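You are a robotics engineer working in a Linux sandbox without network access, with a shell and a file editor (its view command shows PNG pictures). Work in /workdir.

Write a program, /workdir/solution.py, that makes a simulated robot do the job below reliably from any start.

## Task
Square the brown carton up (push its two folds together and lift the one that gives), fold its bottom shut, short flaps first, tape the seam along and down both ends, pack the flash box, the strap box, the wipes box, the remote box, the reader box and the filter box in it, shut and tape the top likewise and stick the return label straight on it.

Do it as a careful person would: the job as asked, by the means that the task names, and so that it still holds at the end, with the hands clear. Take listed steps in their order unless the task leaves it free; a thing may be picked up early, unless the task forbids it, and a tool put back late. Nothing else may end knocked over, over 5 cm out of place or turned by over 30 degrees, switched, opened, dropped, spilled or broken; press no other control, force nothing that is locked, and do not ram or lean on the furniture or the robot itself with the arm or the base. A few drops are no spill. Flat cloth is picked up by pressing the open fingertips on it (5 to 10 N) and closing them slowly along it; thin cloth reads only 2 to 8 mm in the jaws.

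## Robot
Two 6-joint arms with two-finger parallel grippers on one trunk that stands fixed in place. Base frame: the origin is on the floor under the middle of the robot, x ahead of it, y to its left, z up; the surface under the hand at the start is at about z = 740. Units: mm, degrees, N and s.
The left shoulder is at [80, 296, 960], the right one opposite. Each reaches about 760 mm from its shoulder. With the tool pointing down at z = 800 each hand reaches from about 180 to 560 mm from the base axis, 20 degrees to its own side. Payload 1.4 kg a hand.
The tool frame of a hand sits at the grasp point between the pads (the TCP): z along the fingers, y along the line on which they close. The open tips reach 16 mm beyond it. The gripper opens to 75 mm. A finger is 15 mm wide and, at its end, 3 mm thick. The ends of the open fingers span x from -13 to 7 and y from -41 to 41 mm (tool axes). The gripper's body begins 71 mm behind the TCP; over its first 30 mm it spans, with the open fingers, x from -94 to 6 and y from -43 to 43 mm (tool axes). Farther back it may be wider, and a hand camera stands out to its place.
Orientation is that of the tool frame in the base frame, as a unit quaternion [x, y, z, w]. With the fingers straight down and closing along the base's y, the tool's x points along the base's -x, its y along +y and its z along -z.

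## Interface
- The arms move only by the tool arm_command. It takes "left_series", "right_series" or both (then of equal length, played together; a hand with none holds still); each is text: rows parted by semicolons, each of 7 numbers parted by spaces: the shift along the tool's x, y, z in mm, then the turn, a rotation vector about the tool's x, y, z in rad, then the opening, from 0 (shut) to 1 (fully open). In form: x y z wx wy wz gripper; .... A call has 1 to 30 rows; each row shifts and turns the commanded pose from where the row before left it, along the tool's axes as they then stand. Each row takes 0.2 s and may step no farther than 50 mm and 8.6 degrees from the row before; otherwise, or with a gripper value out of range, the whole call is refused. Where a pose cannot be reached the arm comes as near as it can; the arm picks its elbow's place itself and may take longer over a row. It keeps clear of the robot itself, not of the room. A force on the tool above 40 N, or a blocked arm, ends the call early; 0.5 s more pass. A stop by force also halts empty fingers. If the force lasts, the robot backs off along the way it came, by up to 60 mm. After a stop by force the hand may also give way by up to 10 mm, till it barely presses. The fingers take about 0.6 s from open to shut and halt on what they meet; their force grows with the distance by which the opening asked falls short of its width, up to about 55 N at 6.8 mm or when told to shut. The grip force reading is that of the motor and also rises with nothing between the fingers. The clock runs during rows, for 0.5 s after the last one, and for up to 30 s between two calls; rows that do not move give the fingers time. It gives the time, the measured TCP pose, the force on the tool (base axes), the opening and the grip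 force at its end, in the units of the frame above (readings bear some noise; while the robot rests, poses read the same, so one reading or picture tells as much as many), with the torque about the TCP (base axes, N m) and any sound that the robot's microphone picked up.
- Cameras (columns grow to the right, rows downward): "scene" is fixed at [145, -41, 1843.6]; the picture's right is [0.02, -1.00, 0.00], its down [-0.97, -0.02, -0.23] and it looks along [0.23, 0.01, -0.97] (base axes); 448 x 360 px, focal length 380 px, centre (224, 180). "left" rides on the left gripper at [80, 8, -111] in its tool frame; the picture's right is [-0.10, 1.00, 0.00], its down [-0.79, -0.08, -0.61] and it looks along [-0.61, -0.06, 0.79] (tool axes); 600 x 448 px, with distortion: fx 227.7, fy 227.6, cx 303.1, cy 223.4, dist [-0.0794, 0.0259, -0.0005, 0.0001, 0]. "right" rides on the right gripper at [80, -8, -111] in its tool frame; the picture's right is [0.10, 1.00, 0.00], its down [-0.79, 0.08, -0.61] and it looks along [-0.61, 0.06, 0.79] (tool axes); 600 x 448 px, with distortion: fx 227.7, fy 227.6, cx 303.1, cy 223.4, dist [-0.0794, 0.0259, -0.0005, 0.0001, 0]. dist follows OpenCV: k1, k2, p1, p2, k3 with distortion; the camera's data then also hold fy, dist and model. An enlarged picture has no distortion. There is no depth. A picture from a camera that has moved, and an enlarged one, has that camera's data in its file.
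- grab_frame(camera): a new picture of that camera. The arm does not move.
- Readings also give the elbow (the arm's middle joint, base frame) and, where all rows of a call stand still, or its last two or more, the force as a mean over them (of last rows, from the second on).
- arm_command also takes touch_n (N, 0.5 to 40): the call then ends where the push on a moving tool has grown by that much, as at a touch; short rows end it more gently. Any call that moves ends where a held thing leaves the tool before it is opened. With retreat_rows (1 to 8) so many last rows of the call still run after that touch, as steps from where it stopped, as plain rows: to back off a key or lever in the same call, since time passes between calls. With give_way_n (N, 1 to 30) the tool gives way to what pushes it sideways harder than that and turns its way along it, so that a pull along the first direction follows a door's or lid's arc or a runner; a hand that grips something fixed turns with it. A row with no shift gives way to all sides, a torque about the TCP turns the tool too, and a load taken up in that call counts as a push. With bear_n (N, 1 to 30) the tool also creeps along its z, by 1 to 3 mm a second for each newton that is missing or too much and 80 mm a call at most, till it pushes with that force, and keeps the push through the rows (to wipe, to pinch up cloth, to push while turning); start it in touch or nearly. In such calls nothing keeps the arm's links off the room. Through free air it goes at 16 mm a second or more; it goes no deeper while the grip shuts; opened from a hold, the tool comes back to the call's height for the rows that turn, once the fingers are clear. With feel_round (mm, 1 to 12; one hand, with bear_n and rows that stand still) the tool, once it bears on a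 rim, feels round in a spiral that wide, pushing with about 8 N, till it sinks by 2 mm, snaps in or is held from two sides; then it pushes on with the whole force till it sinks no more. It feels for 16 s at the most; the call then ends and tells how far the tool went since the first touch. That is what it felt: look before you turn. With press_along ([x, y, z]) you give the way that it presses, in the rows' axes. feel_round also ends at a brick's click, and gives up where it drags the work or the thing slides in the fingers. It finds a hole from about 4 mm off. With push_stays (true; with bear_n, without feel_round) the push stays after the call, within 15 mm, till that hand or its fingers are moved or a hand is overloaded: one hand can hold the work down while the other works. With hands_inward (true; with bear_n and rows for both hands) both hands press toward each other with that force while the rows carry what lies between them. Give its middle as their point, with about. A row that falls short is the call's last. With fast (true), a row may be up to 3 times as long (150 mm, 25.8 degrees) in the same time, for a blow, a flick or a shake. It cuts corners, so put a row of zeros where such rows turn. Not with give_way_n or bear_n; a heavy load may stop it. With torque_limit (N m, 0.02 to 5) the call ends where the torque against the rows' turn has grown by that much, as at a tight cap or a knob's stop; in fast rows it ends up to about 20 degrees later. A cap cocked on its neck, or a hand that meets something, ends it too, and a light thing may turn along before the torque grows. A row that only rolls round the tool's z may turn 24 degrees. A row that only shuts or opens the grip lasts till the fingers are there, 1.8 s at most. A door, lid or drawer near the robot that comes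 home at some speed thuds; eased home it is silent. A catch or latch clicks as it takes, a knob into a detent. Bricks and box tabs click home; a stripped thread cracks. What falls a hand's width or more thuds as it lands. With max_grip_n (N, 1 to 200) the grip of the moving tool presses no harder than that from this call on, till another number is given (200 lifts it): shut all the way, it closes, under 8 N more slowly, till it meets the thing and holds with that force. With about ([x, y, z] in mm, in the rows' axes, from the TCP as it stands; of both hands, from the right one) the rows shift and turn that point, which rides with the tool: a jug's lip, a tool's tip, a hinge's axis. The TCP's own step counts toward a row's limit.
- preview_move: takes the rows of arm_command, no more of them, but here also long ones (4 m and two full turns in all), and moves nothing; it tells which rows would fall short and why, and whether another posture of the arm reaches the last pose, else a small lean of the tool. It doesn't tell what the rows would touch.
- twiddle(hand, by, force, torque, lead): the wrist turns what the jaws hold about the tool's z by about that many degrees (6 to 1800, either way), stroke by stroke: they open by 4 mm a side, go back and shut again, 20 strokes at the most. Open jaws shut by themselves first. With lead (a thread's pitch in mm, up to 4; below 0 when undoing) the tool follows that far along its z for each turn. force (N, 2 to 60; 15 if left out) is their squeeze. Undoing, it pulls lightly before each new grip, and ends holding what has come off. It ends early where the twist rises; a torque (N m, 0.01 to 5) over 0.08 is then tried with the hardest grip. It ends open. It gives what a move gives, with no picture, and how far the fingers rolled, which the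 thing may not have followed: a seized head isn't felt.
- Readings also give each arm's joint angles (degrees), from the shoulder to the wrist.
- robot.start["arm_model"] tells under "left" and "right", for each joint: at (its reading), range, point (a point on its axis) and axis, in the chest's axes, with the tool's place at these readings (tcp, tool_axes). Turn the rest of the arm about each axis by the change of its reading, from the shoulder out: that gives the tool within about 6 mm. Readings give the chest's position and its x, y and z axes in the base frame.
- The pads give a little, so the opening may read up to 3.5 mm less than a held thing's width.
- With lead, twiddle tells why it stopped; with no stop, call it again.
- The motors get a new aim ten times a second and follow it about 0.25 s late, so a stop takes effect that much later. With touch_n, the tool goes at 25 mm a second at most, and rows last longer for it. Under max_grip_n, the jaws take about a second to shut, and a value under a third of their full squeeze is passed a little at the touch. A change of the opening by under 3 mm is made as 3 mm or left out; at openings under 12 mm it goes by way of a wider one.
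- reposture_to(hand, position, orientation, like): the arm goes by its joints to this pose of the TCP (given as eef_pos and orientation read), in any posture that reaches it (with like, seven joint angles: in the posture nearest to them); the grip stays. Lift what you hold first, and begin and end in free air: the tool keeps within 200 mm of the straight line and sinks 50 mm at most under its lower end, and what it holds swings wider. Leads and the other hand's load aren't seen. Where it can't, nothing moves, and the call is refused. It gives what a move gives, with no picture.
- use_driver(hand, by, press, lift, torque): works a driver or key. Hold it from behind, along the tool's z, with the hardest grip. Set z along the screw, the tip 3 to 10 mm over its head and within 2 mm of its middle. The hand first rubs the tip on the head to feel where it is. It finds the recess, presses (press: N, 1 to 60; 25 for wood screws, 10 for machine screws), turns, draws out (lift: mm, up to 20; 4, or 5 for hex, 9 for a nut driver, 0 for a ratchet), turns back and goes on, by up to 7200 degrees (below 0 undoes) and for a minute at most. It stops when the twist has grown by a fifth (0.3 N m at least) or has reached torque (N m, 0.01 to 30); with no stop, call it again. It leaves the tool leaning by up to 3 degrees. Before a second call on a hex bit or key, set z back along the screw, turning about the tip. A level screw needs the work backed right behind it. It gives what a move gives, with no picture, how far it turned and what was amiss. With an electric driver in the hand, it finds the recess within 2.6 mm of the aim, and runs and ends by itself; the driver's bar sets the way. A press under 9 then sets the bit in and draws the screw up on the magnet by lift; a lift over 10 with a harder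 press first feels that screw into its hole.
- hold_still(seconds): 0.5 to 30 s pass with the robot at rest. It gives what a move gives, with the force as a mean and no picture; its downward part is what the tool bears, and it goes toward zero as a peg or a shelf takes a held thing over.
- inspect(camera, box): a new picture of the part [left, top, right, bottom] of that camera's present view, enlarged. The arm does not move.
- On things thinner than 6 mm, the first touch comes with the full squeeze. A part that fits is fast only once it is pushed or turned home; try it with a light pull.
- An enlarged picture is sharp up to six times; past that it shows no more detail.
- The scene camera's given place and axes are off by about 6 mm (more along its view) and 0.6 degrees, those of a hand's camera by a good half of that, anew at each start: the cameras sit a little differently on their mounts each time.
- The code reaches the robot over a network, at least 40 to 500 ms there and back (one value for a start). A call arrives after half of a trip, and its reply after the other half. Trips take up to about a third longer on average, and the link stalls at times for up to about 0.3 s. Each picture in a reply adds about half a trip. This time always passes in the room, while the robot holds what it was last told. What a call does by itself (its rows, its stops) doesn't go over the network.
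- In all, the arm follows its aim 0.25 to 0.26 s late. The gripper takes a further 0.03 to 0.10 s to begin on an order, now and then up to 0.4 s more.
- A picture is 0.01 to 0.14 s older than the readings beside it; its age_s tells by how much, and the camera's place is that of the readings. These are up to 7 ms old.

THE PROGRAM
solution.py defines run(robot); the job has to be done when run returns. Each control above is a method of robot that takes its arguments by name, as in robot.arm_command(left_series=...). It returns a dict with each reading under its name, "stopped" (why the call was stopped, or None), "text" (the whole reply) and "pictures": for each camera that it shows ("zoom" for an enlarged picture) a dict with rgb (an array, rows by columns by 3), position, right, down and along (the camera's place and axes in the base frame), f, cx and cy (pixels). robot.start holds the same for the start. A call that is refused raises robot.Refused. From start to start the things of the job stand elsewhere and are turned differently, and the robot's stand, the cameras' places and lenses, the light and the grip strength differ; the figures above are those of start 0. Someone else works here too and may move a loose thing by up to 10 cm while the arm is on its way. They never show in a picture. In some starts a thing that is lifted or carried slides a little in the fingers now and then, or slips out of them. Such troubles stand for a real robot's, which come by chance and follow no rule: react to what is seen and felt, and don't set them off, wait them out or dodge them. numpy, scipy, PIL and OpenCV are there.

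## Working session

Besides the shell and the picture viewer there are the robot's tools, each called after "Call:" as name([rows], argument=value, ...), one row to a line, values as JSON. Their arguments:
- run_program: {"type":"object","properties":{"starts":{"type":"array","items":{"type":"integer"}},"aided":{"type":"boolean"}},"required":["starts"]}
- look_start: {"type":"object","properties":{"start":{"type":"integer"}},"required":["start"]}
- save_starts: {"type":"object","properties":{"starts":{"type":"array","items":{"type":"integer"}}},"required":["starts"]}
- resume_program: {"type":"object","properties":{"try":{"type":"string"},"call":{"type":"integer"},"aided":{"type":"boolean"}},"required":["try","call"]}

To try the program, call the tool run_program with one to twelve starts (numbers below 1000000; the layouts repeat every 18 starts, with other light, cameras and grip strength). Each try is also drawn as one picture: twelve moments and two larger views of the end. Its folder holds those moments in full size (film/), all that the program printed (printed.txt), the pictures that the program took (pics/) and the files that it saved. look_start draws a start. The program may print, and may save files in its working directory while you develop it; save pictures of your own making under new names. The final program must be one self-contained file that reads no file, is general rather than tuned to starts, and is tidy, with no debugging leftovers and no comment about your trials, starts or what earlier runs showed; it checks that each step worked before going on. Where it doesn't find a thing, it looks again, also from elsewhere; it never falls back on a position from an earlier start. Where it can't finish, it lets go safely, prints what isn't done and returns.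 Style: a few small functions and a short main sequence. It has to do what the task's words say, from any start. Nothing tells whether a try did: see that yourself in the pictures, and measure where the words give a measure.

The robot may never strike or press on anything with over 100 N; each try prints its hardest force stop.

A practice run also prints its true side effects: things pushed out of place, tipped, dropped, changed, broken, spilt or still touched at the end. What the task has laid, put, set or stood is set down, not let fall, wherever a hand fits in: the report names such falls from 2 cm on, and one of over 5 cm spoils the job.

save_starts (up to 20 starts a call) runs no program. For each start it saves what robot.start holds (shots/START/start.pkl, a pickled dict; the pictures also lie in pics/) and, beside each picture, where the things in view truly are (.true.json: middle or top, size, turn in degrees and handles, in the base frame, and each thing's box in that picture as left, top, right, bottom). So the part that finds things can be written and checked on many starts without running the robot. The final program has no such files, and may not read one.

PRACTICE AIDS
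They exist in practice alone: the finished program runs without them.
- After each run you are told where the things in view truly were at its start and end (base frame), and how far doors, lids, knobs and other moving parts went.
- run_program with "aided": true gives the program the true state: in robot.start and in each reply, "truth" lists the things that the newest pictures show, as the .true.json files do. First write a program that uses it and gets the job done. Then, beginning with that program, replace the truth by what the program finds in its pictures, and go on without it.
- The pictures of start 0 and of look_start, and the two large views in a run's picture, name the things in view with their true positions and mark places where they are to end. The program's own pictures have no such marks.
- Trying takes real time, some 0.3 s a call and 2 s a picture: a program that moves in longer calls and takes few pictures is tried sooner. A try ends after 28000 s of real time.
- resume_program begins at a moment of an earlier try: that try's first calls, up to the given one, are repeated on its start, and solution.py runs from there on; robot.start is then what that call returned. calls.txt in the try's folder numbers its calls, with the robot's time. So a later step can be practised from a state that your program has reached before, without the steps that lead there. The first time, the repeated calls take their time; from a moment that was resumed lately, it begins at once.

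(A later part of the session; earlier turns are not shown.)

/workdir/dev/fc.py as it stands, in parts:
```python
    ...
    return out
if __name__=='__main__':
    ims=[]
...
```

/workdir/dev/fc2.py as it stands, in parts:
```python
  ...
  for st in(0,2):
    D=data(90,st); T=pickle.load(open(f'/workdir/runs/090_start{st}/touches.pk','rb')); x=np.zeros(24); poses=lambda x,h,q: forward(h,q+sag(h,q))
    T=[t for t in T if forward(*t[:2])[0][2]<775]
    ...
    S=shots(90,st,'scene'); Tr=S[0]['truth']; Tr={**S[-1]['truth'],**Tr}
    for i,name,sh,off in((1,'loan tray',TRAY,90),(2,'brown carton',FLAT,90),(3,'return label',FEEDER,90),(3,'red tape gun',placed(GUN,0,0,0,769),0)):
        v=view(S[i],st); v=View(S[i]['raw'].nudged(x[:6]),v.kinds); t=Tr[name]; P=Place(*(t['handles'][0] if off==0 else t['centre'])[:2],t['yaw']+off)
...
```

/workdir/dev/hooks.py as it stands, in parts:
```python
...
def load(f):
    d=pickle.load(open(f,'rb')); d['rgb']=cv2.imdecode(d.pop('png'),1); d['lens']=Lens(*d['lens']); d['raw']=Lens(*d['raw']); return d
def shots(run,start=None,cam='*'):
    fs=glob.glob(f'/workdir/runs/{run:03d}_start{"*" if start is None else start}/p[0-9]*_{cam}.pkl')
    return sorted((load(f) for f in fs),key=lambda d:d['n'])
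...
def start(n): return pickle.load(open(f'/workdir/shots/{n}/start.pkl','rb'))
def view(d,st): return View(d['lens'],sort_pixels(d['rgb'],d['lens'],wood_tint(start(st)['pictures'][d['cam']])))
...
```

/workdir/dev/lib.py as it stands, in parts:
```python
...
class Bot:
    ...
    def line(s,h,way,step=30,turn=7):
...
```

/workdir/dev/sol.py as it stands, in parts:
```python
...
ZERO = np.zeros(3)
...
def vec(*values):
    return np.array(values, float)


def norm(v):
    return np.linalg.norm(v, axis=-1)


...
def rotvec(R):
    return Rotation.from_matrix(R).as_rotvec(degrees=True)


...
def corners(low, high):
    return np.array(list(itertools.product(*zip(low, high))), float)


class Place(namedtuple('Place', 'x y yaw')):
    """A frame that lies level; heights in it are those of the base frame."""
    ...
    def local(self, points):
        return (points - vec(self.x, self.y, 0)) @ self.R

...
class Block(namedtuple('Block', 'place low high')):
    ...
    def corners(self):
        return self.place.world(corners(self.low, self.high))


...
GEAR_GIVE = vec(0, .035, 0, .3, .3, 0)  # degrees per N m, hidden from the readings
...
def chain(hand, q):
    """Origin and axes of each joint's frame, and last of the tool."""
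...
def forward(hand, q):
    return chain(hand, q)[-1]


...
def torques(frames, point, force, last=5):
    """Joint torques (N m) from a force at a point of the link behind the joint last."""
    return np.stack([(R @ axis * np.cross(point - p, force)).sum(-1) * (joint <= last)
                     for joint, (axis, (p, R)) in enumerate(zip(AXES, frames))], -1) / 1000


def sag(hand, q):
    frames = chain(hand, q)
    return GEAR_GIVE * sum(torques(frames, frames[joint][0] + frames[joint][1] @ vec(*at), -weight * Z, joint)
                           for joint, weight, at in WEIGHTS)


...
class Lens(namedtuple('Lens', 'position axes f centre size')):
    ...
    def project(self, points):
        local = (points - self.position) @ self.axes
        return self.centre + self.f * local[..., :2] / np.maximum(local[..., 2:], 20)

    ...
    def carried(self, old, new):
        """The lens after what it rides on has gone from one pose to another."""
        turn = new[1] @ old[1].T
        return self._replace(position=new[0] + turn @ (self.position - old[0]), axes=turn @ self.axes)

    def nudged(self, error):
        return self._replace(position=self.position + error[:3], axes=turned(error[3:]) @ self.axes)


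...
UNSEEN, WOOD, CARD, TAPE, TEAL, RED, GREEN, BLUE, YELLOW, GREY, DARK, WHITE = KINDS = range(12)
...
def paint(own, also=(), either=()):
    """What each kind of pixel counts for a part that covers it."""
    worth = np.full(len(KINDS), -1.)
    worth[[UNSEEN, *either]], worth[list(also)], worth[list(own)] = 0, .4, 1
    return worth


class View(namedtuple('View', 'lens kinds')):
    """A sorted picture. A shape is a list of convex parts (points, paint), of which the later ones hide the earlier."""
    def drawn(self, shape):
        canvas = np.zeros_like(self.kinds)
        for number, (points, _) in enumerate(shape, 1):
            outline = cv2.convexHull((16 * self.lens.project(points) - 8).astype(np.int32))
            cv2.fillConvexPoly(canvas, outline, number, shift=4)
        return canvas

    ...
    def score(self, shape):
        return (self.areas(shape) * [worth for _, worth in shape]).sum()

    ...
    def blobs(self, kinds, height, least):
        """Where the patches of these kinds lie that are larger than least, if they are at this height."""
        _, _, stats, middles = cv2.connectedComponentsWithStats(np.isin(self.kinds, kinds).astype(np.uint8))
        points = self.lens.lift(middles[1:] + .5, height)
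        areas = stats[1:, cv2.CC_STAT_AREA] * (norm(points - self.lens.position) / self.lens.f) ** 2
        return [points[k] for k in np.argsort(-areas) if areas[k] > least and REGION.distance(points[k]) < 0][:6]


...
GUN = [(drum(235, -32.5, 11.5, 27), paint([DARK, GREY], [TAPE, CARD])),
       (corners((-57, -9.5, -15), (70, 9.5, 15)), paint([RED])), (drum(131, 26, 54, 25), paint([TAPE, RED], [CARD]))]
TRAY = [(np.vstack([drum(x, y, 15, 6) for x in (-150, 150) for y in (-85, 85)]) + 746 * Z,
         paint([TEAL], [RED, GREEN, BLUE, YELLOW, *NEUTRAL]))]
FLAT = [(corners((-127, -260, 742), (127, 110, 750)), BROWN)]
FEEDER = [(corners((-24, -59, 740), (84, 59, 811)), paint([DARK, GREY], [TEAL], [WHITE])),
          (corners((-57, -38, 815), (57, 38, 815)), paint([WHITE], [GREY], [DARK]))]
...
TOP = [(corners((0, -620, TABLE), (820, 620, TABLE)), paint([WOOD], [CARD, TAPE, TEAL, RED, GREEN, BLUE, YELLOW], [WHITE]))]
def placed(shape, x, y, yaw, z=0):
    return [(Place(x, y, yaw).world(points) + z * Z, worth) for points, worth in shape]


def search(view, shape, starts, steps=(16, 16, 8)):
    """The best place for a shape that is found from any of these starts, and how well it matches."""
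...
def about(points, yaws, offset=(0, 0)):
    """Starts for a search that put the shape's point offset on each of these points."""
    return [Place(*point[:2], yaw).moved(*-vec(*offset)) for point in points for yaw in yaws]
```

```bash
cd /workdir/dev; cat > fc3.py <<'E'
from hooks import *
np.set_printoptions(precision=2)
def fingers(width):
    one=np.array([(x,width/2+y,z) for z,xs,thick in((16.5,(0,6),2.5),(13.5,(-4.5,7),3.8),(-15,(-29.6,6.3),10.8)) for x in xs for y in(0,thick)])
    return [(one*vec(1,side,1),paint([DARK,GREY])) for side in(1,-1)]
def posed(shape,p,R): return [(p+q@R.T,w) for q,w in shape]
def edge_marks(view,shape,pose,reach):
    """Points of a shape's outline, the pixels near them where the picture has such an edge, and the edge's normals."""
    world=posed(shape,*pose); canvas=view.drawn(world); out=[]
    for (points,worth),(own,_) in zip(world,shape):
        pixels=view.lens.project(points); ring=cv2.convexHull(pixels.astype(np.float32),returnPoints=False)[:,0]
        for a,b in zip(ring,np.roll(ring,-1)):
            count=int(min(norm(own[b]-own[a])/2.5,6)+.5)
            if not count: continue
            u=(np.arange(count)[:,None]+.5)/count; line=pixels[b]-pixels[a]; normal=vec(line[1],-line[0])/(norm(line)+1e-9)
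            for at,point in zip(own[a]+u*(own[b]-own[a]),points[a]+u*(points[b]-points[a])):
                depth=(point-view.lens.position)@view.lens.axes[:,2]
                if depth<60: continue
                scale=view.lens.f/depth; span=int(reach*scale)+4; steps=np.arange(-span,span+.1,.5)
                probe=(view.lens.project(point)+steps[:,None]*normal).astype(int)
                if (probe<1).any() or (probe>=view.lens.size).any() or canvas[probe[span*2+6,1],probe[span*2+6,0]]: continue
                kinds=view.kinds[probe[:,1],probe[:,0]]; inside=worth[kinds]==1; outside=(worth[kinds]<0)&(kinds!=DARK)&(kinds!=GREY)
                gain=np.cumsum(inside*1.-outside); best=np.flatnonzero(gain==gain.max()); k=int(best.mean())
                if 5<k<len(steps)-6 and np.ptp(best)<5 and inside[max(0,k-10):k-1].mean()>.8 and outside[k+2:k+12].mean()>.8:
                    out.append((*at,*(view.lens.project(point)+(steps[k]+.25)*normal),*normal))
    return np.array(out).reshape(-1,7)
SH=dict(tray=TRAY,flat=FLAT,gun=placed(GUN,0,0,0,769)[1:],feeder=FEEDER[:1])
class Cal:
    def __init__(s,run,st,extra=0):
        s.st=st; s.P=[]; s.x=np.zeros(30+12+extra); S=shots(run,st); s.truth={**S[-1]['truth'],**S[0]['truth']}
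        for d in S:
            d['v']=view(d,st); d['h']=None
            for h,a in d['arms'].items():
                if d['cam']==h or d['cam']=='scene' and a['width']>70 and norm(d['lens'].project(a['reading'][0])-(224,180))<150 and d['lens'].f>1000:
                    d.update(h=h,q=a['q'],w=a['width'])
                    if d['cam']==h: d['raw']=d['raw'].carried(a['reading'],(ZERO,np.eye(3)))
            s.P.append(d)
        v=s.P[0]['v']; ys=range(-40,41,20); T=search(v,TOP,[(x,y,0) for x in(200,300) for y in(0,150)],(32,32,1))[0]
        s.p0=np.array([search(v,TRAY,about(v.blobs([TEAL],746,2000),ys))[0],search(v,FLAT,about(v.blobs([CARD],746,3000),ys,(0,-75)))[0],
            search(v,placed(GUN,0,0,0,769),about(v.blobs([TAPE],790,500),range(-20,50,10),(131,26)))[0],search(v,FEEDER,about([b for b in v.blobs([WHITE],815,1500) if -600<T.local(b)[1]<-250],range(-60,61,20)))[0]])
        s.prior=np.r_[5,5,8,.5,.5,.5,[1,1,1,2.5,2.5,2.5]*2,[3,3,3,.3,.3,.3]*2,[50]*12,[1]*extra]
    def joints(s,x,h,q): return q+x[6:18].reshape(2,6)[HANDS.index(h)]+sag(h,q)
    def hands(s,x):
        out={}
        for h in HANDS:
            I=[i for i,d in enumerate(s.P) if d['h']==h]; p,R=forward(h,s.joints(x,h,np.array([s.P[i]['q'] for i in I]))); out.update(zip(I,zip(p,R)))
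        return out
    def lens(s,x,i,H):
        d=s.P[i]
        return d['raw'].nudged(x[:6]) if d['cam']=='scene' else d['raw'].nudged(x[18:30].reshape(2,6)[HANDS.index(d['cam'])]).carried((ZERO,np.eye(3)),H[i])
    def body(s,x,i,name,H):
        if name=='fingers': return H[i]
        P=Place(*(s.p0+x[30:42].reshape(4,3))[list(SH).index(name)]); return P.at(0,0,0),P.R
    def gather(s,reach,hand=True,coarse=False,names=SH):
        s.M=[]; H=s.hands(s.x)
        for i,d in enumerate(s.P):
            if d['cam']!='scene' and not hand: continue
            v=View(s.lens(s.x,i,H),d['v'].kinds)
            for name,sh in ([('fingers',fingers(d['w']))] if d['h'] else [])+([(n,SH[n]) for n in names] if d['cam']!='scene' or not d['h'] else []):
                p,R=s.body(s.x,i,name,H)
                if coarse and name=='fingers':
                    halo=[(corners((-25,k*(d['w']/2-12),-2),(18,k*(d['w']/2+16),28)),paint([],[],set(KINDS)-{DARK,GREY})) for k in(1,-1)]
                    p=max((p+v.lens.axes@vec(a,b,0) for a in range(-36,37,4) for b in range(-36,37,4)),key=lambda p:v.score(posed(halo+sh,p,R)))
                m=edge_marks(v,sh,(p,R),reach*(.4 if name=='fingers' else 1))
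                if len(m)>2: s.M.append((i,name,m))
    def res(s,x,split=False):
        H=s.hands(x); L={i:s.lens(x,i,H) for i in {m[0] for m in s.M}}; r=[]
        for i,name,m in s.M:
            p,R=s.body(x,i,name,H); W=p+m[:,:3]@R.T
            r.append(((L[i].project(W)-m[:,3:5])*m[:,5:]).sum(1)*((W-L[i].position)@L[i].axes[:,2])/L[i].f)
        return r if split else np.r_[np.concatenate(r)/2.5,x/s.prior]
    def solve(s): s.x=least_squares(s.res,s.x,loss='cauchy',f_scale=1.,x_scale=s.prior,max_nfev=12).x
    def report(s):
        r=s.res(s.x,1); g={}
        for (i,name,m),e in zip(s.M,r): g.setdefault((s.P[i]['cam'][0]=='s',name),[]).append(e)
        print('  ',' '.join('%s%s n%d %.1f/%.1f'%('sh'[not k[0]],k[1],len(np.concatenate(e)),np.median(np.concatenate(e)),1.48*np.median(abs(np.concatenate(e)))) for k,e in g.items()))
    def check(s):
        x=s.x; print(x[:6],x[6:12],x[12:18],'mounts',x[18:30],x[42:])
        for k,(name,off) in enumerate((('loan tray',90),('brown carton',90),('red tape gun',0),('return label',90))):
            t=s.truth.get(name)
            if t: print('   ',name,s.p0[k]+x[30+3*k:33+3*k]-(*(t['handles'][0] if off==0 else t['centre'])[:2],t['yaw']+off),end='')
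        print()
    def all(s):
        s.gather(10,False,True); s.solve()
        for reach in(20,10,6): s.gather(reach); s.solve()
        s.report(); s.check()
if __name__=='__main__':
  for st in(0,2):
    c=Cal(90,st); c.all(); pickle.dump(c,open(f'c{st}.pk','wb'))
    T=pickle.load(open(f'/workdir/runs/090_start{st}/touches.pk','rb'))
    for h,q,F in T:
        p,R=forward(h,c.joints(c.x,h,q)+GEAR_GIVE*torques(chain(h,q),forward(h,q)[0],Z*6)); print(h[0],'%.1f'%((p+vec((0,0,16.5),(6,0,16.5))@R.T)[:,2].min()-740),end=' ')
    print()
E
time python3 fc3.py
```

```text
   stray n251 -0.5/1.1 sflat n90 1.5/2.3 sgun n314 0.3/1.1 sfeeder n74 0.2/1.1 sfingers n801 0.4/1.2 hfingers n831 0.2/1.1 htray n318 0.5/1.8 hflat n175 0.3/2.4 hgun n647 -0.3/1.7 hfeeder n183 -0.1/1.7
[ 4.65 -2.16 11.81 -0.32  1.01 -0.84] [-0.31 -0.17 -0.64  0.04 -0.29  3.48] [ 0.16  0.18 -0.86  0.65  0.99 -4.45] mounts [-3.51  0.64  9.19  0.12 -0.36 -0.34  4.24 -2.41 -0.71  0.19 -0.27 -0.1 ] []
    loan tray [ 0.25  0.69 -0.28]    brown carton [-1.45 -2.13  0.48]    red tape gun [-1.27 -3.77 -0.01]    return label [-2.03 -4.07 -0.25]
l -0.2 l 0.6 l 1.1 l 0.5 r 1.0 r 45.4 r 0.5 r 21.8 
   stray n156 0.3/1.1 sflat n100 0.6/1.4 sgun n291 0.3/1.1 sfeeder n67 -0.6/1.9 sfingers n775 0.3/1.6 hfingers n858 0.4/0.9 htray n392 0.3/1.9 hflat n207 0.5/2.9 hgun n439 0.1/1.5 hfeeder n133 0.4/2.2
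[-3.48  2.6  -0.04 -0.45  0.6   0.64] [ 1.47 -0.56 -0.1  -0.62  0.43  1.84] [ 0.05  0.26 -1.22 -2.05 -2.88 -2.13] mounts [-3.09 -1.13  1.23 -0.12 -0.45  0.33  3.42  0.64 -2.63  0.11 -0.39 -0.55] []
    loan tray [ 2.6  10.14  1.02]    brown carton [6.79 8.16 1.12]    red tape gun [15.66  5.49  1.3 ]    return label [17.83  7.64  0.69]
l 3.1 l 1.7 l 2.8 l 3.0 r -2.4 r 1.1 r 50.1 r 25.8 
real	0m42.171s
user	0m47.073s
sys	0m1.025s
```

```bash
cd /workdir/dev; cat > t.py <<'E'
from fc3 import *
import fc3
for n in (0,2,5,16,30,44,53):
    s=start(n); print(n,s['chest position'],np.degrees(rotvec(np.array(s['chest axes']).T)*np.pi/180),[ (forward(h,Arm(h,s).q)[0]-Arm(h,s).reading[0]).round(1) for h in HANDS])
def tq(h,q):
    frames=chain(h,q); return sum(torques(frames,frames[j][0]+frames[j][1]@vec(*at),-w*Z,j) for j,w,at in WEIGHTS)
class C2(Cal):
    def joints(s,x,h,q):
        t=tq(h,q); return q+x[6:18].reshape(2,6)[HANDS.index(h)]+GEAR_GIVE*t+x[42:48]*t*vec(0,.05,.05,.5,.5,0)+x[48:54]*np.tanh(t/.05)
for st in(0,2):
    c=pickle.load(open(f'c{st}.pk','rb')); cost=lambda:np.log1p(c.res(c.x)**2).sum(); print(cost())
    c.__class__=C2; c.x=np.r_[c.x,np.zeros(12)]; c.prior=np.r_[c.prior,np.ones(12)]; c.solve(); c.gather(6); c.solve(); print(cost()); c.report(); c.check()
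E
python3 t.py
```

```text
0 [-0.0, -0.1, 960.0] [0.   0.   0.02] [array([-0.1, -0.3,  0.1]), array([-0.2, -0. , -0.1])]
2 [-0.0, -0.2, 960.2] [0.   0.   0.02] [array([0.1, 0. , 0.1]), array([ 0.2, -0.2,  0.3])]
5 [-0.0, -0.1, 959.8] [0. 0. 0.] [array([ 0.1, -0.3,  0.2]), array([-0. ,  0.4,  0.2])]
16 [-0.2, 0.1, 960.1] [0.   0.   0.02] [array([ 0.3, -0. , -0.1]), array([ 0.3,  0. , -0.1])]
30 [0.1, -0.0, 960.0] [0. 0. 0.] [array([ 0.2,  0.3, -0.3]), array([-0.2, -0.1,  0. ])]
44 [0.0, 0.1, 960.0] [0.   0.   0.02] [array([ 0.6, -0.1, -0.2]), array([-0.1,  0.1,  0. ])]
53 [0.0, -0.0, 960.0] [0. 0. 0.] [array([-0.1,  0.2, -0.2]), array([-0.2,  0.1, -0.5])]
978.3979541587189
918.5267416920494
   stray n251 -0.5/1.1 sflat n91 1.4/2.4 sgun n306 0.3/1.1 sfeeder n74 0.0/1.1 sfingers n784 0.2/1.1 hfingers n826 0.2/1.0 htray n319 0.5/1.8 hflat n178 0.4/2.1 hgun n651 -0.4/1.1 hfeeder n180 -0.1/1.6
[ 7.17 -2.67 12.29 -0.3   1.16 -0.77] [-0.25 -0.29  0.19 -0.06 -0.06  3.52] [ 0.22  0.02 -0.28  1.04  0.92 -4.51] mounts [-3.52  0.76  9.46  0.12 -0.39 -0.25  3.93 -2.31 -0.18  0.18 -0.15 -0.04] [-0.    0.91 -3.17  0.12  0.09 -0.    0.   -0.27 -0.08  0.33  0.19  0.  ]
    loan tray [-0.43  0.78 -0.26]    brown carton [-2.02 -1.72  0.51]    red tape gun [-1.21 -3.6   0.12]    return label [-1.93 -3.59 -0.04]
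949.5104909652978
864.6532633362456
   stray n159 0.2/1.1 sflat n102 0.8/1.8 sgun n292 0.3/1.1 sfeeder n69 -0.8/1.4 sfingers n775 0.2/1.4 hfingers n866 0.4/1.0 htray n401 0.3/1.5 hflat n210 0.5/2.7 hgun n424 -0.3/1.3 hfeeder n134 0.3/2.6
[-4.81  1.43 -3.77 -0.5   0.36  0.5 ] [ 1.31 -0.66  0.32 -1.02  0.54  2.12] [-0.1  -0.04 -0.5  -2.57 -2.78 -2.4 ] mounts [-3.52 -1.84  0.98 -0.24 -0.28  0.06  3.62  1.41 -1.81  0.14 -0.57 -0.13] [-0.    1.69  0.36  0.31 -1.65  0.   -0.   -0.89 -0.11  0.04  0.27  0.  ]
    loan tray [3.7  9.19 0.91]    brown carton [6.81 6.8  0.95]    red tape gun [14.53  4.9   0.9 ]    return label [16.36  6.22  0.2 ]
```

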